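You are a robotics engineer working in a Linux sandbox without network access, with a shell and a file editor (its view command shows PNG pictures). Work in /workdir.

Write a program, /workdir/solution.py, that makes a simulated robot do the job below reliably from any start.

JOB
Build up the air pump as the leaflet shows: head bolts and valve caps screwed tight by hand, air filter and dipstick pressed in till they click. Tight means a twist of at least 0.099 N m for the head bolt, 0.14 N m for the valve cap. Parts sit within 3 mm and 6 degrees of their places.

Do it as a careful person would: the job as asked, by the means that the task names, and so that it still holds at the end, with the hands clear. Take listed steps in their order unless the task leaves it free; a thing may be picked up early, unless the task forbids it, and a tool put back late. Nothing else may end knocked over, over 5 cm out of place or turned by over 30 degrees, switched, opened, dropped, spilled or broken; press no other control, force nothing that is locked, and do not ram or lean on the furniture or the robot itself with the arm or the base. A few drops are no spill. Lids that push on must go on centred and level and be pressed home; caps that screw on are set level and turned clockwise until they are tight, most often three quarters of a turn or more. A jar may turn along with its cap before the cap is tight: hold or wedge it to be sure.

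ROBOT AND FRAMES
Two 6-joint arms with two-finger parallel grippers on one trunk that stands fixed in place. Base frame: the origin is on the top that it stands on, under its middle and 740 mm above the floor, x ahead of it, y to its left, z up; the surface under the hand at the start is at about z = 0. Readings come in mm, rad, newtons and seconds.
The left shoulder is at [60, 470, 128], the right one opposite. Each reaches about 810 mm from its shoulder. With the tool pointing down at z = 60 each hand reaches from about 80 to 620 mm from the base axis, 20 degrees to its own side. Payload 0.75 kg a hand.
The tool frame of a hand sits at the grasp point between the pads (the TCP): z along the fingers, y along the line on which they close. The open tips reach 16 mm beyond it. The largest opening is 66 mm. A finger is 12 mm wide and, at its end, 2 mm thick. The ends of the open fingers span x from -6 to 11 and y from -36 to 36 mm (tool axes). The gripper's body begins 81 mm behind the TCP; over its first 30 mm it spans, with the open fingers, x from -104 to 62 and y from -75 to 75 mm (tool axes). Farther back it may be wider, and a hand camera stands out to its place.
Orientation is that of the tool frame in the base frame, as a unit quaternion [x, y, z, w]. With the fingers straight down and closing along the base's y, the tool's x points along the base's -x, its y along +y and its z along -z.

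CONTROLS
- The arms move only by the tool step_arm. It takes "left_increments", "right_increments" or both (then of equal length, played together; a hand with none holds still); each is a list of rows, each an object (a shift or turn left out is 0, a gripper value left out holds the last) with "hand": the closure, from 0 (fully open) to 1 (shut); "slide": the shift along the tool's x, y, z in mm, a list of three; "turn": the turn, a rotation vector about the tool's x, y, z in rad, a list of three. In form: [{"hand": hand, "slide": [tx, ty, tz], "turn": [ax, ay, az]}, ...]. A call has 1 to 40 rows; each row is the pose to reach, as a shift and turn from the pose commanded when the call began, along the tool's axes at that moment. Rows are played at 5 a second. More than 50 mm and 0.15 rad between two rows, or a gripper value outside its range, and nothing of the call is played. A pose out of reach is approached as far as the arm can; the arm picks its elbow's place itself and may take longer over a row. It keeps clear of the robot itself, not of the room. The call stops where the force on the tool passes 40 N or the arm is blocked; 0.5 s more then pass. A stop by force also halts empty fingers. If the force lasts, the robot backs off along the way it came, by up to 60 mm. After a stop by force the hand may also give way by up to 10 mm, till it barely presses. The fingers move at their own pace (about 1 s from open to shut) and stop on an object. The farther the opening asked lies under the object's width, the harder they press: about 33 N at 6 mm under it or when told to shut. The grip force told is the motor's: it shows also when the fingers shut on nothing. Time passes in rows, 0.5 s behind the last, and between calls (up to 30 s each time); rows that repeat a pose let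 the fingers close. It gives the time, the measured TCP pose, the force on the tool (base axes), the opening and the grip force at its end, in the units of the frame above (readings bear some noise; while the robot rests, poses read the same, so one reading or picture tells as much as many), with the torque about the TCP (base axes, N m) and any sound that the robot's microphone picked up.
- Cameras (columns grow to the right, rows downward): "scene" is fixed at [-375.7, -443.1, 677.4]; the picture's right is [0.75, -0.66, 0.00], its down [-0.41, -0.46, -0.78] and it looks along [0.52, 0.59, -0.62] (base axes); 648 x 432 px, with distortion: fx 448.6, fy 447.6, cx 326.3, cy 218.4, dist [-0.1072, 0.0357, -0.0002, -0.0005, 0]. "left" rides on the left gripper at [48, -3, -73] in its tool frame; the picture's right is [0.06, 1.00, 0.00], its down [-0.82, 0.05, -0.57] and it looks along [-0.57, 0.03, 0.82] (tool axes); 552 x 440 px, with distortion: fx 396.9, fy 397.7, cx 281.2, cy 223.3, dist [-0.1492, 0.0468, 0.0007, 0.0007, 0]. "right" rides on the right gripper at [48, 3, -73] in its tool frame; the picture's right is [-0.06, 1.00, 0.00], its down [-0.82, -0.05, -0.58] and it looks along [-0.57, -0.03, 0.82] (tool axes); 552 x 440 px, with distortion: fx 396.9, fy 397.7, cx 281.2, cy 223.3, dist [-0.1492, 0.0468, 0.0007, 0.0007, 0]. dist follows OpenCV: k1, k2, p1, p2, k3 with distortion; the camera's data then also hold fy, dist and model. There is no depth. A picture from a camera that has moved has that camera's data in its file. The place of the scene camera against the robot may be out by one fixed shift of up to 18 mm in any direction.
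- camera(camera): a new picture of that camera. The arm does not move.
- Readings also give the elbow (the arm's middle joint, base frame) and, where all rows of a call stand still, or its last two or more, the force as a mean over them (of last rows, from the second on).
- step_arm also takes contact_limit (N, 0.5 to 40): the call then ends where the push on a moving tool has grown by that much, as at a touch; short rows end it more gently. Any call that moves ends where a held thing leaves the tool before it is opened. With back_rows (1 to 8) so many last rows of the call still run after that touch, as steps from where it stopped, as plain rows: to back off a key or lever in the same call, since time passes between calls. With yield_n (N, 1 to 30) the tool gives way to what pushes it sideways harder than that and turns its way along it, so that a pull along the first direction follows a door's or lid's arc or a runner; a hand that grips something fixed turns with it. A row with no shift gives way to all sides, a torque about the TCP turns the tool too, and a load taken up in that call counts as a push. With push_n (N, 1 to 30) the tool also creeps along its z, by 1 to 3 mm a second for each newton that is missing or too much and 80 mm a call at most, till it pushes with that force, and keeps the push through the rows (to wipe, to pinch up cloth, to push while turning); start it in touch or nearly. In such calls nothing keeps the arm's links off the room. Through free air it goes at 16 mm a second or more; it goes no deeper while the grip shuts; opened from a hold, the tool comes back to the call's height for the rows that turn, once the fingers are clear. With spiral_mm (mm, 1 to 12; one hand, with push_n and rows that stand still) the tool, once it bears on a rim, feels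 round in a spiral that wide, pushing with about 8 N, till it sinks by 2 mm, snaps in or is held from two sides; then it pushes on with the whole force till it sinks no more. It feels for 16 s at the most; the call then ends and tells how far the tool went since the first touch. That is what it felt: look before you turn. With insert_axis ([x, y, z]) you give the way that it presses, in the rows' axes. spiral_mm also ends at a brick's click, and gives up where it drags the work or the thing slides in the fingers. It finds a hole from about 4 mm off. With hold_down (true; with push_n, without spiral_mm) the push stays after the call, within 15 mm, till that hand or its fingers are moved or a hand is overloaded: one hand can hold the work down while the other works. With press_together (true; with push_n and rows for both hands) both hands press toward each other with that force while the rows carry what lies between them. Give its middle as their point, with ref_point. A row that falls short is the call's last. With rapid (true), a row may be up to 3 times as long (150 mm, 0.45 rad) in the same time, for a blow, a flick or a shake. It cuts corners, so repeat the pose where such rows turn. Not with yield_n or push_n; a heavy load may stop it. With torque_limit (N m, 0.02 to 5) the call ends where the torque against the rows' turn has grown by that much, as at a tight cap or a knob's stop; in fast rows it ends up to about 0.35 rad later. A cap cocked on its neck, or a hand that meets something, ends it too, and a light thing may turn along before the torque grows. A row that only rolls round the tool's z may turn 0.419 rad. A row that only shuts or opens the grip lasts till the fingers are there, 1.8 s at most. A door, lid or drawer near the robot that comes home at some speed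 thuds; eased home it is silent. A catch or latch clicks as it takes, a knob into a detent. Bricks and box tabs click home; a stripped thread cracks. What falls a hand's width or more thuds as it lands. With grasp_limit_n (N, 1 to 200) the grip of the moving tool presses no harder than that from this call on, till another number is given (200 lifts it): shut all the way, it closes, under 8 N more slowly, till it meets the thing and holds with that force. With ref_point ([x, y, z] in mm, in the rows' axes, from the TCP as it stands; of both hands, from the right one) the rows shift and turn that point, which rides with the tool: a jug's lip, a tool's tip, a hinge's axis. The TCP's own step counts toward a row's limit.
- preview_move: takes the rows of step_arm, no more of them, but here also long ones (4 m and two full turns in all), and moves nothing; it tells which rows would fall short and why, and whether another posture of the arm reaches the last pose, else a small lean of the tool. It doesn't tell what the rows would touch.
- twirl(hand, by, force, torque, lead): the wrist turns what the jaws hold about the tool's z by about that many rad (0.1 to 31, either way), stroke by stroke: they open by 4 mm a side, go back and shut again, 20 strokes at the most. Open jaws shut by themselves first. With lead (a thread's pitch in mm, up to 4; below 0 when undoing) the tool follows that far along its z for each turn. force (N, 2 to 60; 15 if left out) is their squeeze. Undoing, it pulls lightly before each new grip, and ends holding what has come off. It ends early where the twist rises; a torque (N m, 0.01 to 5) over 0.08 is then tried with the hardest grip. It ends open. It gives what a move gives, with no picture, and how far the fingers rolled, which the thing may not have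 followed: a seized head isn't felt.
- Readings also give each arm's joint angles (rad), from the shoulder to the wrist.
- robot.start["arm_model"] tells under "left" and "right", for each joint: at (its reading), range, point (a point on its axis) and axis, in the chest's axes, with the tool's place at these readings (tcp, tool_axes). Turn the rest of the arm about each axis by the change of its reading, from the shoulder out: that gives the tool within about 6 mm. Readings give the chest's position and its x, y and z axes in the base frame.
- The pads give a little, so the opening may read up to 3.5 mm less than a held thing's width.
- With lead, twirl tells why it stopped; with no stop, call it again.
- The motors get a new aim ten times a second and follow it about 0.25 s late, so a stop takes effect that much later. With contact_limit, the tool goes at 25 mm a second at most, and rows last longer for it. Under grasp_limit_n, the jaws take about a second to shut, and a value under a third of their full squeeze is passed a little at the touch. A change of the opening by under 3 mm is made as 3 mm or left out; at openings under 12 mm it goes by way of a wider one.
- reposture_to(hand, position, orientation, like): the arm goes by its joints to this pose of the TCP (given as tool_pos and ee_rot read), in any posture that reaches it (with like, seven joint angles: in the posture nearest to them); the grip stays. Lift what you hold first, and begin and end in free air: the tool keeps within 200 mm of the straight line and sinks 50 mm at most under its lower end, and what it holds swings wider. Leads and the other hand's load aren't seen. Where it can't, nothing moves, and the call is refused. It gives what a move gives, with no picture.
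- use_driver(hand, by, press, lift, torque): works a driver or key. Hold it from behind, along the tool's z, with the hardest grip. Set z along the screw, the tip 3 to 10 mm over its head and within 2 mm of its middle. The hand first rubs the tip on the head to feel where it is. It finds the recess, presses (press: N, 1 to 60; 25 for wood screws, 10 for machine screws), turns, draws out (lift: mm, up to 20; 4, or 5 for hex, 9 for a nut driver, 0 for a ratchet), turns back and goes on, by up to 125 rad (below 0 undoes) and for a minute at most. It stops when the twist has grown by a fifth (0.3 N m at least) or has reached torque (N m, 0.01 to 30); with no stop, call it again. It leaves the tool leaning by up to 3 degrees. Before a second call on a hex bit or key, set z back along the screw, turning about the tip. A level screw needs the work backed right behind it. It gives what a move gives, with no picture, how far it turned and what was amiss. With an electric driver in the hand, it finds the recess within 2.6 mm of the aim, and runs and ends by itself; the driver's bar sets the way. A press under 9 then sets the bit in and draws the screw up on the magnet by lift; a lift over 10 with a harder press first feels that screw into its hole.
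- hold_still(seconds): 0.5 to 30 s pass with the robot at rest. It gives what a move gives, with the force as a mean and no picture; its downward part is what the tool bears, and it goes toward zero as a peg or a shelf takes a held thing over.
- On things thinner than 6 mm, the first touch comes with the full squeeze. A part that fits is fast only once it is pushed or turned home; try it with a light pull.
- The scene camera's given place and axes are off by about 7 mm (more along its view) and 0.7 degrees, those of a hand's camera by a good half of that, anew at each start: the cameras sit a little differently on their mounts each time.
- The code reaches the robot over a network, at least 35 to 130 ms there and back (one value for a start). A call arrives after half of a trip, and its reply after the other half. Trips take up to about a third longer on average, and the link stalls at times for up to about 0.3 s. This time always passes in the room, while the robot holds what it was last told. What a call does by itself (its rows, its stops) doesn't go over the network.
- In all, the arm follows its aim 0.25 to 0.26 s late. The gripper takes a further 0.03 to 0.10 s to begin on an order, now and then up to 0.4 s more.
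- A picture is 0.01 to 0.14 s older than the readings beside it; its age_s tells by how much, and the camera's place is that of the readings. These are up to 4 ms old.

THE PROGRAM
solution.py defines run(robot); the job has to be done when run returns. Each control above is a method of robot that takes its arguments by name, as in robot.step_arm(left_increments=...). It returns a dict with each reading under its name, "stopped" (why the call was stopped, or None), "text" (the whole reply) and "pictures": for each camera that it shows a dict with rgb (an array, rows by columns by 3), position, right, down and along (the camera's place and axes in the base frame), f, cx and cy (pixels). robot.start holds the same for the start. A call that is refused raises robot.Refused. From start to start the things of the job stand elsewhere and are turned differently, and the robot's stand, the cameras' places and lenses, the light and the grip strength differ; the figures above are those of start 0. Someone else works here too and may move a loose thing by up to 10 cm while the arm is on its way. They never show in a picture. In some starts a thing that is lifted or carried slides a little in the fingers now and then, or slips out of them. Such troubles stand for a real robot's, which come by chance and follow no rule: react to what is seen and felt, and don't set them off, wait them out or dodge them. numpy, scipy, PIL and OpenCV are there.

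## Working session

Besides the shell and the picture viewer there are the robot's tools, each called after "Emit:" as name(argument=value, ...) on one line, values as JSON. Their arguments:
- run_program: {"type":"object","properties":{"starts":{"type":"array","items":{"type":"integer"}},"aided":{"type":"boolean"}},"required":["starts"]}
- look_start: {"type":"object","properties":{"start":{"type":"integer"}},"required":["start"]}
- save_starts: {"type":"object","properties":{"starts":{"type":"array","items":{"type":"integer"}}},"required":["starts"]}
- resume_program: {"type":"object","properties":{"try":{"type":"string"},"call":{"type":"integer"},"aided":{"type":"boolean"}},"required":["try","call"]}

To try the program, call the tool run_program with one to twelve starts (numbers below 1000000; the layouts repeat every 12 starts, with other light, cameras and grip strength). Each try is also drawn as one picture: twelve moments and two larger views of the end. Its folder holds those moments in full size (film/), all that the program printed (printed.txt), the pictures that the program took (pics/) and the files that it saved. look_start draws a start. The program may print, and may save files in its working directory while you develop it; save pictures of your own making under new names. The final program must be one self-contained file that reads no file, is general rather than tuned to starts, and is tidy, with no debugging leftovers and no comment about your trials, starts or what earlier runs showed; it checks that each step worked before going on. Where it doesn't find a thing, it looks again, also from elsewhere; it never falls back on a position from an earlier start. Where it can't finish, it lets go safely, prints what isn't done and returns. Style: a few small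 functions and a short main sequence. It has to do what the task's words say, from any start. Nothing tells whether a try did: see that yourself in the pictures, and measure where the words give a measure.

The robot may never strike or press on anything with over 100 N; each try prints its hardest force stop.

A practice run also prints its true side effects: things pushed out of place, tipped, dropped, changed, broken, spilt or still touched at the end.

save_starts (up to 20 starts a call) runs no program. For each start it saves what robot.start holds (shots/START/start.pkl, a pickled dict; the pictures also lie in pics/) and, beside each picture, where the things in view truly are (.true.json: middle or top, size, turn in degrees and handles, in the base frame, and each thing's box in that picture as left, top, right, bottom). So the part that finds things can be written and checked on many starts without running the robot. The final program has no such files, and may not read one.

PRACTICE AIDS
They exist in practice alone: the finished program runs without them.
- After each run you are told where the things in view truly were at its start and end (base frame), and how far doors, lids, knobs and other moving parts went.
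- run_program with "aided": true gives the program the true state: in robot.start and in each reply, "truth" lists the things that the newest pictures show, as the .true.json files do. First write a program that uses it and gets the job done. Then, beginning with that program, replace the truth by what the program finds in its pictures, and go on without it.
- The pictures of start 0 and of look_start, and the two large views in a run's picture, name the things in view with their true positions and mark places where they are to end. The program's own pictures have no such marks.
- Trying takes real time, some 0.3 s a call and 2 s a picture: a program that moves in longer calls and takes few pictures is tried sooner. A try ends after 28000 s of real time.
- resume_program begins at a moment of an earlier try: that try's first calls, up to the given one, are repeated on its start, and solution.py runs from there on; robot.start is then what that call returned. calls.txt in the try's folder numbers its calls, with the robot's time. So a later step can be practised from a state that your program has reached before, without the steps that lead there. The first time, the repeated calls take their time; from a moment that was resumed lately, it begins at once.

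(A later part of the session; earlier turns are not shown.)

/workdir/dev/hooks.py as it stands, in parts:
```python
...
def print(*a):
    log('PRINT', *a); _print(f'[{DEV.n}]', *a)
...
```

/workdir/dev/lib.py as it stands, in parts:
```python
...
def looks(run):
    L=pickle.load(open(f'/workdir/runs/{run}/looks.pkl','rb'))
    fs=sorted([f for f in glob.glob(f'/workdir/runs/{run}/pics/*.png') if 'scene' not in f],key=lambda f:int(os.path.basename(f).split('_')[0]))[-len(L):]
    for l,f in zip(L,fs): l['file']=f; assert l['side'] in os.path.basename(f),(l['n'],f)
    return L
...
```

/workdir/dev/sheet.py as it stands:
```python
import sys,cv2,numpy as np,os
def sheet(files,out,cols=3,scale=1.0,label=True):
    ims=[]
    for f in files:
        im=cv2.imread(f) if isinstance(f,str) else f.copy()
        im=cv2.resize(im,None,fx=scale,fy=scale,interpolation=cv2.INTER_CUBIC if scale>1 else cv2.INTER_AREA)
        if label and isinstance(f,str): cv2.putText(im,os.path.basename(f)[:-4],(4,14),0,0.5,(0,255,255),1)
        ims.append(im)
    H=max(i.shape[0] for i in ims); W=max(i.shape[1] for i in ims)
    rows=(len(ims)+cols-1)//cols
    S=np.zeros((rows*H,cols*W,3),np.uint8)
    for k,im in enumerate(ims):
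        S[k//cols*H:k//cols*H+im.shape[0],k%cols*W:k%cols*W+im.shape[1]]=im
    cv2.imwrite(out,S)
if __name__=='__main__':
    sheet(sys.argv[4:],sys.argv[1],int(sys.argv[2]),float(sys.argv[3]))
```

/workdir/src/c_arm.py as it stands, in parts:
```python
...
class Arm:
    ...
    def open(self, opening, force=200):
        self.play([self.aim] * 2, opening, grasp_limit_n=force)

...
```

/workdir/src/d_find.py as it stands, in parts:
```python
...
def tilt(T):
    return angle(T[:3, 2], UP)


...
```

```bash
cd /workdir; cat src/g_job.py; cat dev/build.py dev/hooks.py dev/extra.py dev/ed.py dev/g.sh
```

```text
# ----------------------------------------------------------------- the job

def set_up(bench):
    park(*bench.arms)
    scene = Picture(bench.robot.camera(camera='scene')['pictures']['scene'])
    find_pump(bench)
    for arm in bench.arms:
        calibrate(arm)
    find_leaflet(bench, scene)


def fit_piston(bench):
    arm, piston = inspect(bench, 'piston')
    for yaw in (-90, -30, -150, 30):
        view = look_at(arm, middle(piston), 150, yaw * arm.sign, 20)
        view.track(piston)
        facing_us = shift(*piston.pose[:3, 3]) @ turn(z=heading((view.camera.pose - piston.pose)[:, 3]) + 90)
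        if turn_by_marks(view, piston, spins(facing_us, 3, 90)):
            break
    else:
        raise Trouble("the piston's bore does not show")
    grips = [(6 * G[1, 1] ** 2, G) for _, G in grips_at(34)]
    arm, place = take(bench, piston, grips, 36, bench.pump, spins(shift(z=PIN_Z - 16.9), 180), 70 * UP, spare=8, force=18)
    insert(arm, bench.pump, place, 25, 45)
    confirm(arm, let_go(arm, bench.pump, place))


def start_pin(bench):
    """Sets the pin into the piston as far as the fingers let it go."""
    pump, piston = bench.pump, bench.all('piston')[0]
    arm, pin = inspect(bench, 'piston pin')
    for yaw, lean in ((60, 20), (90, 35)):
        track_all(look_at(arm, carry(pump.pose, (0, -10, PIN_Z)), 150, heading(pump.pose[:, 0]) + yaw, lean), bench)
    ways = [T @ turn(x=-90) @ turn(z=-90 - heading(pin.pose[2])) for T in spins(shift(), 180)]
    grips = [(abs(lean - 30) / 2, inv(way) @ hand_pose((0, -9.5, z), 90, lean) @ shift(1.3, 0, -16))
             for lean, z in ((15, -1.6), (20, -3), (25, -3), (30, -3), (35, -3)) for way in ways]
    axis = pump.pose[:3, 1]
    arm, place = take(bench, pin, grips, 9.8, pump, [shift(0, -12.5, PIN_Z) @ way for way in ways], -55 * axis, spare=8)
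    insert(arm, pump, place, 20.5, 35, axis, step=1.5)
    piston.loosen(spread(.3, 1))
    confirm(arm, let_go(arm, pump, shift(y=1) @ place, away=-axis), play=6)


def push_pin(bench):
    """Pushes the pin on to the middle with the shut fingertips."""
    pump, pin, arm = bench.pump, bench.all('piston pin')[0], make_way(bench.arms[0])
    axis = pump.pose[:3, 1]

    def tips_at(y):
        return pump.pose @ hand_pose((0, y, PIN_Z - 2), 90, 45) @ shift(1.3, 0, -16)

    arm.travel(tips_at(-55))
    track_all(arm.look(), bench)
    arm.open(0, 10)
    short = arm.feed(arm.tool, tips_at(-16.4), axis, step=2, push=8, longest=4)
    arm.nudge(-30 * axis, pace=3)
    pin.put(pump, shift(0, -short, PIN_Z) @ ALONG_Y, spread((.2, .2, 1), .1))
    track_all(look_at(arm, carry(pump.pose, (0, -15, PIN_Z)), 130, heading(axis), 40), bench)
    if short > 2:
        raise Trouble('the piston pin sticks out')


def fit_barrel(bench):
    arm, barrel = inspect(bench, 'barrel')
    if not any(turn_by_marks(view, barrel, spins(barrel.pose, 90, 180))
               for view in (look_at(arm, middle(barrel), 170, lean=lean) for lean in (-15, 0, 15)) if view.track(barrel)):
        raise Trouble("the barrel's dowels do not show")
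    arm, place = take(bench, barrel, grips_at(46, yaws=range(0, 360, 90)), 58, bench.pump, spins(shift(z=DECK), 180), 90 * UP)
    insert(arm, bench.pump, place, 41, 48)
    confirm(arm, let_go(arm, bench.pump, place))


def fit_head(bench):
    _, head = inspect(bench, 'head')
    arm, place = take(bench, head, grips_at(19, yaws=(90, 270)), 58, bench.pump, spins(shift(z=BARREL_TOP), 180), 70 * UP)
    insert(arm, bench.pump, place, 6, 64)
    confirm(arm, let_go(arm, bench.pump, place))


def on_head(bench, x, y, z):
    """The head, and the place on it that has these coordinates on the pump."""
    head = bench.all('head')[0]
    return head, shift(*np.sign(head.local[0, 0]) * np.array([x, y]), z - BARREL_TOP)


def mounted_at(bench, name, x, y):
    return min(bench.all(name), key=lambda part: norm(middle(part)[:2] - carry(bench.pump.pose, (x, y, 0))[:2]))


def set_bolt(bench, hole):
    _, bolt = inspect(bench, 'head bolt')
    head, place = on_head(bench, *hole, 58)
    grips = grips_at(95, 0, range(0, 360, 60), (0, 4, -8, -14)) + grips_at(92, 13.5, ROUND, (-58, -65, -72))
    aside = 15 * np.sign(hole[0])
    arm, place = take(bench, bolt, grips, 13, head, spins(place, 20), (aside, 0, 96))
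    insert(arm, head, place, 70, 26, aside=aside, step=3)
    confirm(arm, let_go(arm, head, place @ shift(z=-4)))


def screw_bolt(bench, hole):
    screw(bench, mounted_at(bench, 'head bolt', *hole), 107, 15, .16, 46)


def drop_in(bench, name, seat, height, rest, force):
    """Lets a valve or spring slide into its seat."""
    _, part = inspect(bench, name)
    head, place = on_head(bench, *seat, SEAT_TOP - height + 7)
    arm, place = take(bench, part, grips_at(height, 13), 15, head, spins(place), 30 * UP, force=force, without=[head])
    insert(arm, head, place, height - 7, 25)
    return arm, let_go(arm, head, place @ shift(z=rest - BARREL_TOP - place[2, 3]), 4)


def brass_in_seat(view, valve):
    """Whether it is more yellow down where the valve belongs than on the seat's rim."""
    T, picture = inv(view.camera.pose) @ valve.pose, view.picture
    inner, rim = view.shown(valve, T, ring(4, 14))[2], picture.outline(carry_edges(T, ring(9, 23)))[1]
    return len(inner) > 3 and picture.yellowness(inner) > picture.yellowness(rim) + .18


def fit_valve(bench, seat):
    arm, valve = drop_in(bench, 'valve', seat, 10.5, 113, 14)
    views = (look_at(eye, middle(valve), 140, lean=lean) for eye in bench.nearest_first(valve) for lean in (-12, -25))
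    if not any(brass_in_seat(track_all(view, bench), valve) for view in itertools.chain([arm.look()], views)):
        confirm(arm, valve)


def fit_spring(bench, seat):
    confirm(*drop_in(bench, 'valve spring', seat, 11.5, 127, 10))


def set_cap(bench, seat):
    _, cap = inspect(bench, 'valve cap')
    head, place = on_head(bench, *seat, 133.5)
    arm, place = take(bench, cap, grips_at(16, 12), 30, head, spins(place), 40 * UP, spare=4, force=14)
    insert(arm, head, place, 8.5, 26, step=1.5)
    confirm(arm, let_go(arm, head, place, 4))


def screw_cap(bench, seat):
    screw(bench, mounted_at(bench, 'valve cap', *seat), 30, 29.5, .21, 129, push=4, lift=10)


def fit_filter(bench):
    _, part = inspect(bench, 'air filter')
    head, place = on_head(bench, 0, 0, 118.5)
    arm, place = take(bench, part, grips_at(50, 4, leans=range(-50, 51, 10)), 43, head, spins(place), 45 * UP)
    insert(arm, head, place, 9.5, 35)
    press(arm, head, place)
    let_go(arm, head, place)


def fit_dipstick(bench):
    _, part = inspect(bench, 'dipstick')
    grips = grips_at(36, 11, leans=range(15, 60, 5))
    arm, place = take(bench, part, grips, 20, bench.pump, spins(shift(*FILLER[:2], 12.5), 10), 45 * UP, spare=4)
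    insert(arm, bench.pump, place, 24.5, 18)
    press(arm, bench.pump, place)
    let_go(arm, bench.pump, place, 4)


STEPS = [(set_up,), (fit_piston,), (start_pin,), (push_pin,), (fit_barrel,), (fit_head,),
         *itertools.product((set_bolt, screw_bolt), BOLT_HOLES),
         *itertools.product((fit_valve, fit_spring, set_cap, screw_cap), SEATS),
         (fit_filter,), (fit_dipstick,)]


def attempt(bench, step, *args):
    """Does a step; after trouble it frees the hands, looks anew and tries again. Tells whether it worked."""
    for try_no in range(8):
        try:
            if try_no:
                clear(*bench.arms)
                find_pump(bench)
            step(bench, *args)
            return True
        except (Trouble, bench.robot.Refused) as trouble:
            print(f'{step.__name__}: {trouble}')
    return False


def run(robot):
    bench, to_do = Bench(robot), list(STEPS)
    while to_do and attempt(bench, *to_do[0]):
        to_do.pop(0)
    with contextlib.suppress(Trouble, robot.Refused):
        clear(*bench.arms)
        park(*bench.arms)
    print('Not done: ' + ', '.join(step[0].__name__ for step in to_do) if to_do else 'The pump is built up.')
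import sys,glob,re
# usage: build.py step1 step2 ... [key=value]   (from=<try>:<call>)
src=''.join(open(f).read() for f in sorted(glob.glob('/workdir/src/*.py')))
opt={'steps':[a for a in sys.argv[1:] if '=' not in a.split('(')[0]]}
for a in sys.argv[1:]:
    if '=' in a.split('(')[0]:
        k,v=a.split('=',1)
        if k=='from':
            t,c=v.split(':'); opt['state']=glob.glob(f'/workdir/runs/{t}/state_{c}_*.pkl')[0]; opt['call']=int(c)
        else: opt[k]=int(v)
if opt['steps']:
    src+=f'\nOPT = {opt!r}\n'+open('/workdir/dev/hooks.py').read()+open('/workdir/dev/extra.py').read()
compile(src,'solution.py','exec')
open('/workdir/solution.py','w').write(src); print(opt,len(src.splitlines()))


# ===================================================================== DEV
import pickle, time, os, io, traceback
np.set_printoptions(linewidth=200, precision=2, suppress=True, floatmode='fixed')
NAMES = {'cylinder barrel': 'barrel', 'cylinder head': 'head', 'brass valve': 'valve'}
LOGF = open('log.txt', 'w')
def log(*a):
    LOGF.write(f'[{DEV.n}] ' + ' '.join(map(str, a)) + '\n'); LOGF.flush()
_print = print
def print(*a):
    log('PRINT', *a); _print(f'[{DEV.n}]', *a)
class DevRobot:
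    def __init__(s, robot, n=0):
        s.robot, s.n, s.start, s.bench, s.lastpic, s.newtruth, s.Refused, s.step, s.rep = robot, n, robot.start, None, 0, [], robot.Refused, 0, robot.start
    def __getattr__(s, name):
        f = getattr(s.robot, name)
        def call(**kw):
            s.n += 1
            rep = f(**kw)
            if name == 'camera':
                s.lastpic = s.n; s.newtruth = rep.get('truth') or []
                if isinstance(s.newtruth, dict): s.newtruth = s.newtruth.get('things', [])
            elif name == 'preview_move':
                if 'every row' not in rep['text']: log('preview', rep['text'][:120])
            elif name != 'step_arm' or rep['stopped'] or 'short' in rep['text'] or 'heard' in rep['text'] or 'out of reach' in rep['text']:
                log('TEXT', name, {k: v for k, v in kw.items() if 'incr' not in k}, ' | '.join(l for l in rep['text'].split('\n') if not l.startswith(('left', 'right', 'chest', 'clock')))[:400])
            if name == 'step_arm': s.rep = rep
            return rep
        return call
def dev_pose(T):
    return f'{T[:3,3]} r{np.degrees(untwist(T)[3:])}'
_play = Arm.play
def play(s, aims, opening=None, **o):
    flush_look(); done = _play(s, aims, opening, **o); rep = DEV.rep
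    f = s.held or s.tool
    T = inv(s.bench.pump.pose) @ f.pose
    if rep['clock'] > OPT.get('clock', 3400): _print('out of dev time'); raise SystemExit
    log(s.side[0], len(aims), f.name or 'tcp', T[:3, 3], 'z', T[:2, 2] * 57.3, f'yaw {(facing(s.tool.pose)+180)%360-180:.0f}', 'lag', (s.aim - s.read)[:3, 3], 'F', s.force.round(), f'M {-s.moment @ s.read[:3, 2]:.2f} w', s.opening, rep[s.side + '_finger_force'])
    return done
Arm.play = play
_fit = View.fit
def fit(v, *a):
    r = _fit(v, *a); v.__dict__.setdefault('ms', []).append(r[0]); return r
View.fit = fit
_track = View.track
def track(v, thing, least=.4, jump=None):
    before = inv(v.camera.pose) @ thing.pose
    v.ms = []; ok = _track(v, thing, least, jump); match = v.ms[-1] if v.ms[-1] > v.ms[0] + .05 else v.ms[0]
    if thing.name == 'crankcase': thing = DEV.bench.pump
    after = inv(v.camera.pose) @ thing.pose
    if match > 0 or jump:
        pump = DEV.bench.pump if DEV.bench else None
        held = thing.parent is not None and thing.parent.parent is not None and thing.name
        ref = thing.parent.parent.pose if held else pump.pose if pump and thing.parent is pump else np.eye(4)
        log('  track', 'held' if held else 'loose' if thing.parent is None else 'on', thing.name, f'{match:.2f}', 'moved', v.camera.pose[:3, :3] @ (after - before)[:3, 3], 'at', dev_pose(inv(ref) @ thing.pose))
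    return ok
View.track = track
_clarity = View.clarity
def clarity(v, thing, T):
    c = _clarity(v, thing, T); v.__dict__.setdefault('cl', []).append(round(float(c), 2)); return c
View.clarity = clarity
_look = Arm.look
LOOKS = []
def flush_look():
    if LOOKS and 'v' in LOOKS[-1]:
        v = LOOKS[-1].pop('v'); LOOKS[-1].update(cam=v.camera.pose, things=[(t.name, t.pose) for t in v.things], tool=v.camera.parent.pose)
        if hasattr(v, 'cl'): log('  clarity', v.cl)
def look(s):
    flush_look(); v = _look(s)
    LOOKS.append(dict(n=DEV.n, side=s.side, v=v, opening=s.opening, truth=DEV.newtruth, held=s.held and s.held.name, step=DEV.step)); return v
Arm.look = look
def tell(name, near=None):
    near = DEV.bench.pump.pose[:2, 3] if near is None else near
    got = [(o['centre'], o['yaw'], o.get('tilt'), o['foot_top_z']) for o in DEV.newtruth if NAMES.get(o['name'], o['name']) == name and norm(np.array(o['centre'][:2]) - near) < 65]
    if got: log('TRUTH', name, got)
_sits = sits
def sits(arm, part, wanted, *a):
    r = _sits(arm, part, wanted, *a); log('SITS', part.name, r, (part.local - wanted)[:3, 3], f'{angle(part.local[:3, 2], wanted[:3, 2]):.1f}'); tell(part.name); return r
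_candidates = candidates
def candidates(bench, views, name):
    r = _candidates(bench, views, name); log('CAND', name, ' '.join(f'{s:.2f}@{T[0,3]:.0f},{T[1,3]:.0f},{T[2,3]:.0f}' for s, T in r[:9])); return r
_examine = examine
def examine(bench, part):
    _j, got = Snapshot.judge, []
    def judge(v, name, T, things, sigma):
        r = _j(v, name, T, things, sigma); got.append(f'{tilt(r[1]):.0f}/{heading(r[1][:3, 2]):.0f}:{r[0]:.2f}x{r[2]}' if r else '-'); return r
    Snapshot.judge = judge; r = _examine(bench, part); Snapshot.judge = _j
    log('EXAMINE', part.name, r, middle(part), f'tilt {tilt(part.pose):.0f} toward {heading(part.pose[:3, 2]):.0f}'); tell(part.name, middle(part)[:2])
    log('  hyps', ' | '.join(' '.join(got[k:k + 3]) for k in range(0, len(got), 3))); return r
_choose = choose
def choose(arm, choices, opening, without=(), least=0):
    c = _choose(arm, choices, opening, without, least)
    if c is None: log('NOCHOICE', arm.side, len(choices))
    elif len(c) > 2: log('CHOICE', arm.side, [f'{arm.room(T, opening, without):.1f}/{arm.swing(T)[1]:.0f}/{angle(T[:3, 2], -UP):.0f}' for T in c[1]])
    return c
class Pk(pickle.Pickler):
    def persistent_id(s, o):
        if o is DEV: return ('dev',)
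        if isinstance(o, type) and globals().get(o.__name__) is o and o.__module__ == Bench.__module__: return ('cls', o.__name__)
        if isinstance(o, Shape): return ('shape', next((k for k, v in SHAPES.items() if v is o), None))
    def reducer_override(s, o):
        if type(o).__module__ == Bench.__module__ and not isinstance(o, type): return (object.__new__, (type(o),), o.__dict__)
        return NotImplemented
class Upk(pickle.Unpickler):
    def persistent_load(s, p):
        return DEV if p[0] == 'dev' else globals()[p[1]] if p[0] == 'cls' else SHAPES.get(p[1])
_attempt = attempt
def attempt(bench, step, *args):
    if step is set_up: return _attempt(bench, step)
    flush_look(); pickle.dump(LOOKS, open('looks.pkl', 'wb'))
    if DEV.step >= OPT.get('until', 99): raise SystemExit
    Pk(open(f'state_{DEV.n}_{DEV.step}.pkl', 'wb')).dump(bench)
    log('=== step', DEV.step, step.__name__, args, f'clock {DEV.rep["clock"]:.0f} real {time.time() - DEV.t0:.0f} cpu {time.process_time():.0f}')
    ok = _attempt(bench, step, *args)
    if step is push_pin: tell('piston pin'); tell('piston'); log('TRUTH', [o['centre'] for o in DEV.newtruth if o['name'] == 'crankcase'])
    DEV.step += 1
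    return ok
_Bench_init = Bench.__init__
def bench_init(s, robot):
    _Bench_init(s, robot); DEV.bench = s
Bench.__init__ = bench_init
_run = run
def run(robot):
    global DEV
    DEV = DevRobot(robot, OPT.get('call', 0)); DEV.t0 = time.time()
    try:
        if 'state' in OPT:
            bench = DEV.bench = Upk(open(OPT['state'], 'rb')).load()
            DEV.step = int(OPT['state'][:-4].split('_')[-1]); bench.__dict__.setdefault('lost', collections.defaultdict(list)); bench.__dict__.setdefault('tried', [])
            for code in OPT['steps']:
                if code != 'all': exec(code, globals(), dict(bench=bench))
            if 'all' in OPT['steps']:
                ok = all(attempt(bench, *step) for step in STEPS[DEV.step + 1:])
                park(*bench.arms); print('The pump is built up.' if ok else 'Not done')
        else:
            _run(DEV)
    except SystemExit:
        pass
    except Exception:
        log(traceback.format_exc()); _print(traceback.format_exc()[-120:])
    flush_look(); pickle.dump(LOOKS, open('looks.pkl', 'wb'))

def save(bench):
    flush_look(); Pk(open(f'state_{DEV.n}_{DEV.step}.pkl', 'wb')).dump(bench); log('SAVED')
_insert, DROPPED = insert, set()
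def insert(arm, base, place, mouth, hover, axis=-UP, **kw):
    mask = OPT.get('drop', 0)
    if OPT.get('drops'):
        pool = [k for k in range(23) if mask >> k & 1]
        mask = sum(1 << int(k) for k in np.random.default_rng(int(abs(sum(DEV.start['left_tool_pos'])) * 10) + OPT.get('seed', 0)).choice(pool, OPT['drops'], replace=False))
    if mask >> DEV.step & 1 and DEV.step not in DROPPED:
        DROPPED.add(DEV.step); part, bench = arm.held, arm.bench
        rng = np.random.default_rng(int(abs(part.pose[0, 3]) * 1000) + OPT.get('seed', 0))
        for _ in range(60):
            a, b = part.pose[:3, 3], bench.pump.pose[:3, 3]
            p = a + (b - a) * rng.uniform(.05, .6) + rng.normal(0, 15, 3); p[2] = rng.uniform(50, 110)
            T = shift(*p) @ turn(z=rng.uniform(-40, 40)) @ shift(*-a) @ arm.tool.pose @ turn(y=rng.uniform(-45, 45))
            if bench.room(part.shape, shift(*p[:2]), [part], 15) >= 15 and arm.room(T, 40) >= 15 and arm.reaches(T): break
        arm.travel(T); arm.held = None; log('PRINT dev drop', part.name, middle(part))
        arm.open(arm.opening + 20); bench.lose(part, 'was dropped on purpose')
    return _insert(arm, base, place, mouth, hover, axis, **kw)
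def sub(f,a,b):
    s=open(f).read(); assert s.count(a)==1,(f,a,s.count(a)); open(f,'w').write(s.replace(a,b))
def between(f,a,b,new):
    s=open(f).read(); i=s.index(a); j=s.index(b,i) if b else len(s); open(f,'w').write(s[:i]+new+s[j:])
A,B,C,D,E_,F,G=['/workdir/src/'+n for n in 'a_geometry.py b_belief.py c_arm.py d_find.py e_look.py f_handle.py g_job.py'.split()]
H='/workdir/dev/hooks.py'
#!/bin/bash
# g.sh run... : the main events
for r in "$@"; do echo "## $r"; grep "PRINT\|EXAMINE\|TRUTH\|TEXT\|Error\|=== step\|CAND\|NOCHOICE" /workdir/runs/$r/log.txt | grep -v "torque_limit" | cut -c1-${W:-170}; done
```

```bash
cd /workdir; cp -r src src_old5; W=150 dev/g.sh 040_start21 | tail -42; tail -5 runs/040_start15/log.txt | cut -c1-200; cat runs/040_start15/printed.txt | tail -5
```

```text
[122] CAND barrel 0.63@33,249,0
[122] CAND head 0.61@123,263,0
[122] CAND piston 0.50@17,160,0
[122] CAND air filter 0.65@221,339,20
[122] CAND valve cap 0.63@167,-47,0 0.62@73,-80,-0 0.37@189,105,0
[122] CAND valve spring 0.70@82,-141,0 0.66@16,-225,0 0.53@79,-128,0
[122] CAND head bolt 0.46@209,-128,5 0.44@209,-236,5 0.42@209,-164,5 0.42@208,-200,5 0.31@218,289,5 0.30@117,63,5 0.29@156,95,5 0.25@168,-260,5 0.23@1
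[122] CAND piston pin 0.67@23,-95,21 0.48@358,-165,21 0.44@224,261,21 0.43@355,-150,21 0.43@205,47,21 0.42@246,309,21 0.39@158,252,21 0.39@38,-105,21 
[122] CAND dipstick 0.57@220,277,4 0.27@189,130,4 0.23@150,-31,4 0.22@39,-58,4 0.21@20,-141,4 0.18@181,-106,4
[122] CAND valve 0.61@101,-206,0 0.59@122,-297,-0 0.38@18,-77,-0 0.38@216,379,0 0.33@204,-96,-0 0.32@216,242,0 0.31@24,-118,0 0.28@27,-105,0
[194] TRUTH piston [([156.0, 50.0, 82.0], -90.0, 0, [65.0, 99.0])]
[194] === step 1 start_pin () clock 237 real 416 cpu 56
[285] TRUTH piston pin [([155.0, 40.0, 82.0], 1.0, 91, [76.0, 88.0])]
[285] === step 2 push_pin () clock 330 real 522 cpu 63
[306] TRUTH piston pin [([155.0, 52.0, 82.0], -2.0, 90, [76.0, 87.0])]
[306] TRUTH piston [([155.0, 50.0, 82.0], -91.0, 0, [65.0, 99.0])]
[306] TRUTH []
[306] === step 3 fit_barrel () clock 353 real 540 cpu 64
[388] TRUTH barrel [([155.0, 50.0, 86.0], -90.0, 0, [58.0, 114.0])]
[388] === step 4 fit_head () clock 438 real 641 cpu 70
[450] TRUTH head [([155.0, 50.0, 122.0], -90.0, 0, [108.0, 136.0])]
[450] === step 5 set_bolt ((22, 22),) clock 497 real 712 cpu 75
[486] PRINT dev drop head bolt [188.61 -96.26 111.79]
[487] PRINT set_bolt: the head bolt was dropped on purpose
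[543] CAND head bolt 0.58@196,-76,4 0.43@94,111,4 0.40@201,-360,4 0.40@351,-79,4 0.36@351,-260,4 0.35@209,150,4 0.33@229,-226,4 0.32@218,289,5 0.28@11
[560] EXAMINE head bolt True [245.64 -91.79   4.90] tilt 88 toward -17
[560] TRUTH head bolt [([247.0, -95.0, 5.0], -106.0, 88, [-6.0, 17.0])]
[642] TRUTH head bolt [([177.0, 72.0, 106.0], 90.0, 0, [54.0, 158.0])]
[642] === step 6 set_bolt ((-22, -22),) clock 735 real 1062 cpu 132
[727] TRUTH head bolt [([133.0, 28.0, 106.0], -30.0, 0, [54.0, 158.0]), ([177.0, 72.0, 106.0], 90.0, 0, [54.0, 158.0])]
[727] === step 7 set_bolt ((-22, 22),) clock 825 real 1177 cpu 138
[811] TRUTH head bolt [([133.0, 28.0, 106.0], -30.0, 0, [54.0, 158.0]), ([133.0, 72.0, 106.0], 98.0, 0, [54.0, 158.0]), ([177.0, 72.0, 106.0], 90.0, 0
[811] === step 8 set_bolt ((22, -22),) clock 917 real 1317 cpu 146
[845] PRINT set_bolt: the right hand finds no clear way
[908] PRINT set_bolt: the right hand finds no clear way
[972] PRINT set_bolt: the right hand finds no clear way
[1029] PRINT set_bolt: the right hand finds no clear way
[1092] PRINT set_bolt: the right hand finds no clear way
[1153] PRINT set_bolt: the right hand finds no clear way
[1218] PRINT set_bolt: the right hand finds no clear way
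[1276] PRINT set_bolt: the right hand finds no clear way
[1301] PRINT Not done: set_bolt, screw_bolt, screw_bolt, screw_bolt, screw_bolt, fit_valve, fit_valve, fit_spring, fit_spring, set_cap, set_cap, screw
[504]   track loose valve cap 0.64 moved [-0.10 -0.03 -0.07] at [246.91 -27.37   0.04] r[-0.00 -0.00 -0.00]
[504]   track loose valve spring 0.79 moved [ 0.02  0.00 -0.02] at [ 92.65 -96.92   0.07] r[ 0.00 -0.00 -0.00]
[504]   track loose head bolt 0.63 moved [-0.01 -0.02 -0.01] at [ 210.55 -130.97    4.92] r[-0.00 -0.01  0.40]
[504]   track loose valve 0.66 moved [ 0.05  0.09 -0.12] at [ -13.82 -128.73   -0.01] r[ 0.00 -0.00  0.00]
[504]   track on piston 0.60 moved [ 0.01  0.29 -0.01] at [ 0.19  0.15 65.24] r[   0.24    0.25 -179.62]
[157] fit_piston: the piston was dropped on purpose
[492] fit_barrel: the barrel was dropped on purpose
```

```bash
cd /workdir; awk -F'[][]' '$2>=811 && $2<=846' runs/040_start21/log.txt | grep -v "track on\|track loose valve" | cut -c1-190 | head -70
```

```text
[811]   track loose crankcase 0.67 moved [-0.33  0.11  0.01] at [154.02  53.17   0.05] r[ 0.01 -0.12  0.14]
[811] SITS head bolt True [ 0.05 -0.54  1.28] 0.4
[811] TRUTH head bolt [([133.0, 28.0, 106.0], -30.0, 0, [54.0, 158.0]), ([133.0, 72.0, 106.0], 98.0, 0, [54.0, 158.0]), ([177.0, 72.0, 106.0], 90.0, 0, [54.0, 158.0])]
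[811] === step 8 set_bolt ((22, -22),) clock 917 real 1317 cpu 146
[815] r 22 tcp [ 26.02 -58.08 210.60] z [11.16 -4.24] yaw 162 lag [-3.26  0.38 -0.66] F [ 1.00 -0.00 -1.00] M 0.00 w 65.7 0.1
[816] r 22 tcp [  87.79 -151.48  209.66] z [-4.76 -8.88] yaw 64 lag [-1.45 -1.74  0.13] F [ 2.00  2.00 -0.00] M 0.05 w 65.7 0.2
[817] r 6 tcp [  88.56 -151.60  113.14] z [-4.63 -8.67] yaw 64 lag [-2.44 -1.62 -3.30] F [-0.00  1.00  2.00] M 0.00 w 65.7 0.1
[818]   track loose head bolt 0.60 moved [ 0.06 -0.10 -0.09] at [196.04 -76.45   3.57] r[75.35 54.30 57.99]
[818]   track loose head bolt 0.61 moved [ 0.01  0.00 -0.06] at [196.04 -76.41   3.53] r[75.34 54.29 58.00]
[822] CHOICE right ['12.7/104/23', '15.0/106/23', '9.0/-106/65', '15.0/-104/65']
[824] r 22 tcp [ 130.36 -162.07   78.40] z [-12.88  10.14] yaw 143 lag [1.40 2.19 2.82] F [-3.00 -3.00 -1.00] M 0.02 w 65.7 0.2
[825] r 9 tcp [ 140.94 -163.31   70.94] z [-21.27   7.47] yaw 162 lag [1.25 1.18 2.55] F [-3.00 -4.00 -0.00] M 0.00 w 65.7 0.0
[826]   track loose head bolt 0.58 moved [-0.70 -0.73  0.25] at [195.89 -76.49   3.63] r[75.34 54.01 58.21]
[828] r 3 tcp [ 134.31 -159.09   47.86] z [-20.65   7.78] yaw 162 lag [-2.96  1.09 -1.78] F [1.00 1.00 2.00] M -0.01 w 65.7 0.0
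[829]   track loose head bolt 0.58 moved [-0.11 -0.27 -0.01] at [195.87 -76.53   3.66] r[75.46 53.96 58.35]
[830] r 2 tcp [ 133.77 -159.41   46.20] z [-20.65   7.79] yaw 162 lag [-2.36  1.59 -0.08] F [1.00 1.00 2.00] M 0.02 w 25.7 0.0
[831] r 3 tcp [ 134.22 -158.42   36.60] z [-20.63   7.93] yaw 162 lag [-1.96 -0.50 -0.40] F [0.00 0.00 2.00] M 0.01 w 25.7 0.1
[832] r 3 tcp [ 131.90 -158.32   31.21] z [-20.63   7.93] yaw 162 lag [-1.40 -0.60 -1.20] F [1.00 0.00 1.00] M 0.05 w 25.7 0.1
[833] r 3 tcp [ 130.67 -158.02   26.52] z [-20.66   7.94] yaw 163 lag [-0.54 -0.90 -0.53] F [0.00 1.00 2.00] M 0.03 w 25.7 0.1
[834] r 3 tcp [ 130.26 -158.52   25.03] z [-20.69   7.81] yaw 163 lag [-0.06 -0.44 -1.19] F [ 1.00 -0.00  1.00] M 0.03 w 25.7 0.0
[835] r 3 tcp [ 130.75 -158.12   23.03] z [-20.67   7.92] yaw 163 lag [-0.24 -0.84 -1.19] F [0.00 0.00 2.00] M 0.01 w 25.7 0.1
[836] r 3 tcp [ 129.83 -158.43   20.61] z [-20.42   7.97] yaw 163 lag [ 0.69 -0.54 -0.79] F [1.00 1.00 2.00] M 0.01 w 25.7 0.1
[837]   track loose head bolt 0.66 moved [ 0.06 -0.04 -0.02] at [195.88 -76.54   3.67] r[75.36 54.12 58.17]
[838] r 1 tcp [ 129.77 -158.55   20.81] z [-20.82   7.60] yaw 163 lag [0.63 0.40 0.24] F [-3.00 -3.00  1.00] M -0.02 w 25.7 0.0
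[839] r 1 tcp [ 130.08 -158.27   20.92] z [-20.95   7.41] yaw 163 lag [1.25 0.29 0.33] F [-2.00 -4.00 -1.00] M 0.03 w 25.7 0.1
[840] r 2 tcp [ 130.56 -158.36   20.62] z [-20.92   7.67] yaw 163 lag [0.75 0.39 0.63] F [-3.00 -2.00 -0.00] M -0.01 w 13.7 32.9
[841] r 3 head bolt [  41.76 -129.23   11.41] z [ 54.60 -17.25] yaw 163 lag [-0.30 -0.90  2.60] F [-0.00  1.00 -4.00] M -0.01 w 13.7 32.8
[842] r 3 head bolt [  41.58 -129.15   21.41] z [ 54.56 -17.38] yaw 163 lag [-0.04 -1.16  1.43] F [ 1.00  1.00 -3.00] M -0.00 w 13.7 32.8
[843] r 3 head bolt [  41.48 -130.31   25.18] z [ 54.61 -17.24] yaw 163 lag [-0.04 -0.54  2.80] F [-0.00  1.00 -3.00] M -0.03 w 13.7 32.9
[844] r 3 head bolt [  42.20 -130.38   29.36] z [ 54.61 -17.21] yaw 163 lag [-0.74 -0.44  2.50] F [ 1.00  0.00 -3.00] M -0.01 w 13.7 32.8
[845] r 3 head bolt [  43.42 -131.55   32.80] z [ 54.54 -17.36] yaw 163 lag [-2.01  0.89  2.20] F [ 1.00  2.00 -3.00] M -0.02 w 13.7 33.3
[845] PRINT set_bolt: the right hand finds no clear way
[846] r 1 head bolt [  44.17 -130.98   34.47] z [ 54.55 -17.32] yaw 163 lag [-0.70 -0.60 -2.00] F [-0.00 -1.00 -2.00] M -0.02 w 13.7 32.5
```

```bash
cd /workdir; cat dev/st.py dev/lib.py dev/z.py dev/t29.py; ls runs | tail -15
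```

```text
import os,sys,builtins
os.chdir('/tmp')
S={'__name__':'sol'}
exec(open('/workdir/solution.py').read(),S)
class _D: n=0; bench=None
S['DEV']=_D; S['log']=lambda *a:None
globals().update({k:v for k,v in S.items() if not k.startswith('__') and k!='print'})
def state(run,call):
    import glob
    b=Upk(open(glob.glob(f'/workdir/runs/{run}/state_{call}_*.pkl')[0],'rb')).load(); _D.bench=b; return b
import sys,pickle,json,glob,time,os
for _f in sorted(glob.glob('/workdir/src/*.py')): exec(compile(open(_f).read(),_f,'exec'))
np.set_printoptions(linewidth=200,precision=2,suppress=True)
sys.path.insert(0,'/workdir/dev')
from sheet import sheet
def load_pic(f):
    d=json.load(open(f[:-4]+'.json')); d['rgb']=cv2.imread(f)[...,::-1].copy(); return Picture(d)
def looks(run):
    L=pickle.load(open(f'/workdir/runs/{run}/looks.pkl','rb'))
    fs=sorted([f for f in glob.glob(f'/workdir/runs/{run}/pics/*.png') if 'scene' not in f],key=lambda f:int(os.path.basename(f).split('_')[0]))[-len(L):]
    for l,f in zip(L,fs): l['file']=f; assert l['side'] in os.path.basename(f),(l['n'],f)
    return L
def crop(pic,cam,point,half,size=250,edges=None,T=None,shape=None):
    P=carry(inv(cam),[point]); uv=pic.project(P)[0]; r=half*400/P[0,2]; k=size/2/r
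    M=np.array([[-k,0,size/2+k*uv[0]],[0,-k,size/2+k*uv[1]]])
    im=cv2.warpAffine(pic.rgb[...,::-1],M,(size,size),flags=cv2.INTER_CUBIC)
    if shape is not None:
        pts,px,_=pic.outline(carry_edges(inv(cam)@T,shape.edges)); B=inv(inv(cam)@T)
        for p in px[~shape.hides(B[:3,3],carry(B,pts))]: cv2.circle(im,tuple(int(round(c*4)) for c in M@np.r_[p,1]),4,(255,255,0),-1,cv2.LINE_AA,2)
    return im
def overlay(l,names=None,k=1):
    pic=load_pic(l['file']); im=cv2.resize(pic.rgb[...,::-1],None,fx=k,fy=k,interpolation=cv2.INTER_CUBIC)
    for n,T in l['things']:
        sh=SHAPES.get(n) if n else finger_shape(l['opening'])
        if not len(sh.edges) or (names is not None and n not in names): continue
        R=inv(l['cam'])@T; pts,px,_=pic.outline(carry_edges(R,sh.edges)); ok=pic.inside(pts,px)&~sh.hides(inv(R)[:3,3],carry(inv(R),pts))
        for p in px[ok]: cv2.circle(im,tuple(int(round(c)) for c in ((p+.5)*k-.5)*4),3,(255,255,0),-1,cv2.LINE_AA,2)
    cv2.putText(im,str(l['n']),(3,14),0,.5,(0,255,255)); return im
def zoom(l,name,half,size=300,near=None,gamma=1):
    c=[T for n,T in l['things'] if n==name]
    T=min(c,key=lambda T:norm(T[:3,3]-(l['tool'][:3,3] if near is None else near)))
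    pic=load_pic(l['file']); pic.rgb=(255*(pic.rgb/255)**gamma).astype(np.uint8)
    im=crop(pic,l['cam'],carry(T,SHAPES[name].middle),half,size,T=T,shape=SHAPES[name]); cv2.putText(im,str(l['n']),(3,14),0,.5,(0,255,255)); return im
exec(open('/workdir/dev/lib.py').read())
# z.py run name half lo hi [gamma]   (name '-' = whole pictures)
run,name,half,lo,hi=sys.argv[1:6]; L=[l for l in looks(run) if int(lo)<=l['n']<=int(hi)]
if name=='-': sheet([overlay(l) for l in L],'/workdir/v/s.png',min(len(L),4),float(half))
else: sheet([zoom(l,name,float(half),gamma=float(sys.argv[6]) if len(sys.argv)>6 else 1) for l in L if any(n==name for n,_ in l['things'])],'/workdir/v/s.png',min(len(L),6))
exec(open('/workdir/dev/lib.py').read())
# offline examine: run name lo hi
run,name,lo,hi=sys.argv[1:5]
L=[l for l in looks(run) if int(lo)<=l['n']<=int(hi)][-3:]
bench=Bench.__new__(Bench); bench.belief=Belief(); bench.lost={}
bench.things=[Frame(bench.belief,None,T,name=n) for n,T in L[0]['things'] if n]
part=[t for t in bench.things if t.name==name][-1]
if len(sys.argv)>5: part.local=shift(float(sys.argv[5]),float(sys.argv[6]))@on_top(part.shape,np.eye(4))
class Fake:
    def swing(s,T): return [0]
bench.nearest_first=lambda p:[Fake()]
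it=iter(L)
def look_at(*a):
    l=next(it); b=Belief(); f=Frame(b,None,l['tool']); f.shape=finger_shape(l['opening'])
    return View(load_pic(l['file']),Frame(b,None,l['cam']),[f])
_j,got=Snapshot.judge,[]
def judge(v,name,T,things,sigma):
    r=_j(v,name,T,things,sigma); got.append(f'{tilt(r[1]):.0f}/{heading(r[1][:3,2]):.0f}:{r[0]:.2f}x{r[2]}' if r else '-'); return r
Snapshot.judge=judge
t0=time.time(); print(examine(bench,part),middle(part),f'tilt {tilt(part.pose):.0f} toward {heading(part.pose[:3,2]):.0f}  {time.time()-t0:.0f}s')
print('   ',' | '.join(' '.join(got[k:k+3]) for k in range(0,18,3)))
037_start0
038_start0
039_start0
040_start12
040_start13
040_start14
040_start15
040_start16
040_start17
040_start18
040_start19
040_start20
040_start21
040_start22
040_start23
```

```bash
cd /workdir; W=170 dev/g.sh 040_start14 | grep -v "^\[12[0-9]\] CAND" | awk -F'[][]' '$2>=800' | head -90
```

```text
[837] TRUTH head bolt [([177.0, 72.0, 106.0], 91.0, 0, [54.0, 158.0])]
[837] === step 6 set_bolt ((-22, -22),) clock 1048 real 1295 cpu 177
[916] TRUTH head bolt [([133.0, 28.0, 106.0], -30.0, 0, [54.0, 158.0]), ([177.0, 72.0, 106.0], 91.0, 0, [54.0, 158.0])]
[916] === step 7 set_bolt ((-22, 22),) clock 1140 real 1452 cpu 184
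[997] TRUTH head bolt [([133.0, 28.0, 106.0], -30.0, 0, [54.0, 158.0]), ([133.0, 72.0, 106.0], 89.0, 0, [54.0, 158.0]), ([177.0, 72.0, 106.0], 91.0, 0, [54.0, 158.0])]
[997] === step 8 set_bolt ((22, -22),) clock 1239 real 1566 cpu 191
[1075] NOCHOICE right 54
[1076] NOCHOICE right 54
[1077] TRUTH head bolt [([177.0, 27.0, 106.0], -36.0, 0, [54.0, 158.0]), ([133.0, 28.0, 106.0], -31.0, 0, [54.0, 158.0]), ([133.0, 72.0, 106.0], 89.0, 0, [54.0, 158.0]), 
[1077] PRINT set_bolt: the head bolt does not sit right
[1158] TRUTH head bolt [([177.0, 27.0, 106.0], -50.0, 0, [54.0, 158.0]), ([133.0, 27.0, 106.0], -31.0, 0, [54.0, 158.0]), ([133.0, 71.0, 106.0], 89.0, 0, [54.0, 158.0]), 
[1158] === step 9 screw_bolt ((22, 22),) clock 1444 real 1821 cpu 211
[1268] TRUTH head bolt [([177.0, 27.0, 106.0], -50.0, 0, [54.0, 158.0]), ([133.0, 27.0, 106.0], -31.0, 0, [54.0, 158.0]), ([133.0, 71.0, 106.0], 89.0, 0, [54.0, 158.0]), 
[1268] === step 10 screw_bolt ((-22, -22),) clock 1602 real 2090 cpu 218
[1360] TRUTH head bolt [([175.0, 28.0, 106.0], -51.0, 0, [54.0, 158.0]), ([131.0, 29.0, 98.0], -30.0, 0, [46.0, 150.0]), ([132.0, 73.0, 106.0], 88.0, 0, [54.0, 158.0]), (
[1360] === step 11 screw_bolt ((-22, 22),) clock 1740 real 2357 cpu 223
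[1455] TRUTH head bolt [([174.0, 28.0, 106.0], -51.0, 0, [54.0, 158.0]), ([130.0, 30.0, 98.0], -30.0, 0, [46.0, 150.0]), ([132.0, 74.0, 98.0], 85.0, 0, [46.0, 150.0]), ([
[1455] === step 12 screw_bolt ((22, -22),) clock 1878 real 2650 cpu 229
[1534] TRUTH head bolt [([174.0, 28.0, 98.0], -55.0, 0, [46.0, 150.0]), ([130.0, 30.0, 98.0], -30.0, 0, [46.0, 150.0]), ([132.0, 74.0, 98.0], 85.0, 0, [46.0, 150.0]), ([1
[1534] === step 13 fit_valve ((0, 48),) clock 2002 real 2918 cpu 235
[1630] === step 14 fit_valve ((0, -48),) clock 2114 real 3073 cpu 246
[1693] === step 15 fit_spring ((0, 48),) clock 2181 real 3155 cpu 255
[1811] TRUTH valve spring [([153.0, 99.0, 135.0], -96.0, 0, [127.0, 142.0])]
[1811] === step 16 fit_spring ((0, -48),) clock 2313 real 3370 cpu 268
[1866] TRUTH valve spring [([153.0, 99.0, 135.0], -96.0, 0, [127.0, 142.0]), ([151.0, 3.0, 135.0], -105.0, 0, [127.0, 142.0])]
[1866] === step 17 set_cap ((0, 48),) clock 2375 real 3443 cpu 276
[1902] PRINT dev drop valve cap [136.48 -39.09  81.15]
[1903] PRINT set_cap: the valve cap was dropped on purpose
[1988] CAND valve cap 0.63@139,-200,0 0.60@162,-108,22 0.43@14,-92,15 0.41@10,-111,15 0.36@191,-105,15 0.35@220,362,15 0.31@88,30,15
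[2004] EXAMINE valve cap False [ 161.56 -108.91   11.55] tilt 180 toward -9
[2027] EXAMINE valve cap False [ 20.96 -90.65  14.93] tilt 90 toward -1
[2044] EXAMINE valve cap False [  20.69 -108.74   14.93] tilt 90 toward 1
[2060] EXAMINE valve cap False [ 204.75 -109.35   14.93] tilt 90 toward -180
[2077] EXAMINE valve cap False [214.16 373.79  14.93] tilt 90 toward 2
[2130] CAND valve cap 0.48@162,-108,0 0.39@12,-92,15 0.38@521,-299,0 0.36@12,-108,15 0.36@221,365,15 0.35@526,-311,0 0.32@198,252,15 0.31@200,223,15 0.31@92,103,15
[2146] EXAMINE valve cap False [ 161.58 -108.93   11.55] tilt 180 toward 76
[2168] EXAMINE valve cap False [ 22.75 -91.14  14.93] tilt 90 toward -179
[2169] PRINT set_cap: the right hand finds no clear way
[2265] === step 18 set_cap ((0, -48),) clock 2928 real 3955 cpu 395
[2266] PRINT set_cap: the right hand finds no clear way
[2309] PRINT set_cap: the valve cap is not where it was
[2416] CAND valve cap 0.58@162,-108,22 0.41@10,-90,15 0.40@10,-111,15 0.40@40,-95,15 0.36@220,362,15 0.31@88,29,15 0.29@88,43,15 0.25@202,-60,15 0.25@33,-92,15
[2432] EXAMINE valve cap False [ 161.49 -108.58   11.55] tilt 180 toward 76
[2458] EXAMINE valve cap False [ 21.16 -90.80  14.93] tilt 90 toward -1
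[2476] EXAMINE valve cap False [  20.36 -108.64   14.93] tilt 90 toward -1
[2494] EXAMINE valve cap False [ 24.20 -87.47  14.93] tilt 90 toward -3
[2511] EXAMINE valve cap False [214.07 384.42  14.93] tilt 90 toward -2
[2564] CAND valve cap 0.47@162,-108,0 0.41@34,-108,15 0.37@12,-95,15 0.36@208,50,15 0.35@221,365,15 0.35@198,252,15 0.32@207,430,15 0.29@526,-297,22 0.29@116,449,15
[2580] EXAMINE valve cap False [ 161.53 -108.74   11.55] tilt 180 toward 52
[2599] EXAMINE valve cap False [  21.08 -108.45   14.93] tilt 90 toward 2
[2620] EXAMINE valve cap False [ 20.56 -91.25  14.93] tilt 90 toward 2
[2639] EXAMINE valve cap False [214.20 387.79  14.93] tilt 90 toward 178
[2655] EXAMINE valve cap False [213.96 250.07  14.93] tilt 90 toward -176
[2712] CAND valve cap 0.38@16,-96,15 0.35@219,388,15 0.34@40,-107,15 0.29@4,470,15
[2733] EXAMINE valve cap False [ 21.68 -91.28  14.93] tilt 90 toward -2
[2751] EXAMINE valve cap False [211.29 357.67  10.45] tilt 0 toward -52
[2770] EXAMINE valve cap False [  22.96 -108.73   14.93] tilt 90 toward 178
[2820] CAND valve cap 0.58@162,-108,22 0.44@10,-90,15 0.40@10,-111,15 0.38@39,-95,15 0.32@209,-89,15 0.31@88,29,15 0.31@90,10,15
[2836] EXAMINE valve cap False [ 161.44 -108.89   11.55] tilt 180 toward 87
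[2862] EXAMINE valve cap False [ 20.88 -90.60  14.92] tilt 90 toward -1
[2880] EXAMINE valve cap False [  20.82 -108.66   14.93] tilt 90 toward 2
[2898] EXAMINE valve cap False [ 23.93 -87.44  14.93] tilt 90 toward -3
[2913] EXAMINE valve cap False [ 204.91 -108.10   14.93] tilt 90 toward 0
[2913] PRINT set_cap: not found: valve cap
[2970] CAND valve cap 0.54@162,-107,0 0.40@10,-90,15 0.38@33,-111,15 0.37@39,-95,15 0.32@201,-89,15 0.30@90,12,15 0.28@66,36,15 0.25@202,-60,15
[2986] EXAMINE valve cap False [ 161.65 -108.91   11.56] tilt 180 toward 77
[3012] EXAMINE valve cap False [ 20.34 -90.93  14.93] tilt 90 toward 2
[3029] EXAMINE valve cap False [  20.78 -108.33   14.93] tilt 90 toward 1
[3048] EXAMINE valve cap False [ 24.31 -87.39  14.93] tilt 90 toward -2
[3064] EXAMINE valve cap False [ 203.75 -108.31   14.93] tilt 90 toward -6
[3114] CAND valve cap 0.52@162,-109,22 0.40@35,-95,15 0.38@12,-108,15 0.35@221,365,15 0.35@526,-312,0 0.31@207,431,15 0.27@522,-299,0
[3130] EXAMINE valve cap False [ 161.74 -108.72   11.55] tilt 180 toward 71
[3153] EXAMINE valve cap False [ 21.04 -91.29  14.93] tilt 90 toward -0
[3170] EXAMINE valve cap False [  20.60 -106.37   14.92] tilt 90 toward 1
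[3189] EXAMINE valve cap False [214.34 384.44  14.92] tilt 90 toward 178
[3195] TEXT step_arm {} stops so far: 1, the hardest at 40 N | stopped in row 18 (right hand): the force on the tool passed its limit at 40 N (the readings are from after
[3195] PRINT set_cap: the right hand was stopped on its way
[3198] PRINT set_cap: the right hand finds no clear way
[3201] PRINT set_cap: the right hand finds no clear way
[3204] PRINT set_cap: the right hand finds no clear way
[3207] PRINT set_cap: the right hand finds no clear way
[3211] PRINT Not done: set_cap, screw_cap, screw_cap, fit_filter, fit_dipstick
```

```bash
cd /workdir; awk -F'[][]' '$2>=1988 && $2<=2004' runs/040_start14/log.txt | grep "hyps\|EXAM" | cut -c1-420; python3 dev/z.py 040_start14 'valve cap' 35 1989 2004
```

```text
[2004] EXAMINE valve cap False [ 161.56 -108.91   11.55] tilt 180 toward -9
[2004]   hyps 180/-9:0.57x65 - - | 0/-117:0.52x57 - - | - - - | - - - | - - - | - - - | - - - | - - - | - - - | - - - | - - - | 90/72:0.23x79 - 90/79:0.36x86
```

View /workdir/v/s.png

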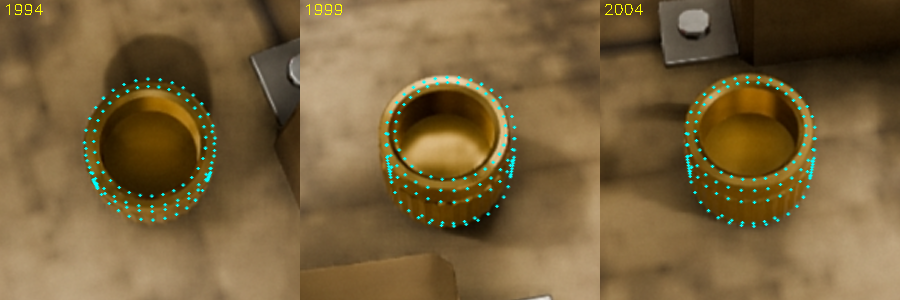

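```bash
cd /workdir; python3 dev/t29.py 040_start14 'valve cap' 1989 2004; cat > /tmp/t.py <<'E'
exec(open('/workdir/dev/lib.py').read())
L=[l for l in looks('040_start14') if 1989<=l['n']<=2004][-3:]
for n,T in L[1]['things']:
    if n: print(n,T[:3,3].round(), round(tilt(T)))
for l in L: print(l['cam'][:3,3], l['opening'])
E
python3 /tmp/t.py; python3 dev/z.py 040_start14 - 0.7 1989 2004
```

```text
False [ 161.56 -108.91   11.55] tilt 180 toward -9  1s
    180/-9:0.57x65 - - | 0/-117:0.52x57 - - | - - - | - - - | - - - | - - -
mast [0. 0. 0.] 0
crankcase [150.  52.  -0.] 0
leaflet [316.   8.   0.] 0
air filter [216. 337.  20.] 0
rack [216. 337.  -0.] 0
valve cap [ 139. -200.   -0.] 0
rack [ 207. -130.   -0.] 0
rack [ 208. -238.   -0.] 0
rack [ 207. -166.   -0.] 0
rack [ 207. -202.    0.] 0
cradle [  22. -100.    0.] 0
dipstick [217. 275.   4.] 0
rack [217. 275.   0.] 0
piston [150.  52.  65.] 0
piston pin [150.  53.  82.] 90
barrel [150.  52.  58.] 0
head [150.  51. 108.] 0
rack [167. -91.  -1.] 2
head bolt [172.  73.  46.] 0
head bolt [127.  30.  46.] 0
head bolt [128.  74.  46.] 0
head bolt [171.  29.  46.] 0
valve [151.  99. 113.] 0
valve [149.   3. 113.] 0
valve spring [150.  99. 127.] 0
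valve spring [148.   3. 127.] 0
valve cap [ 162. -108.   22.] 180
[ 152.79 -140.92  154.6 ] 66.0
[ 230.6  -118.58  145.11] 66.0
[ 93.8  -97.48 143.24] 66.0
```

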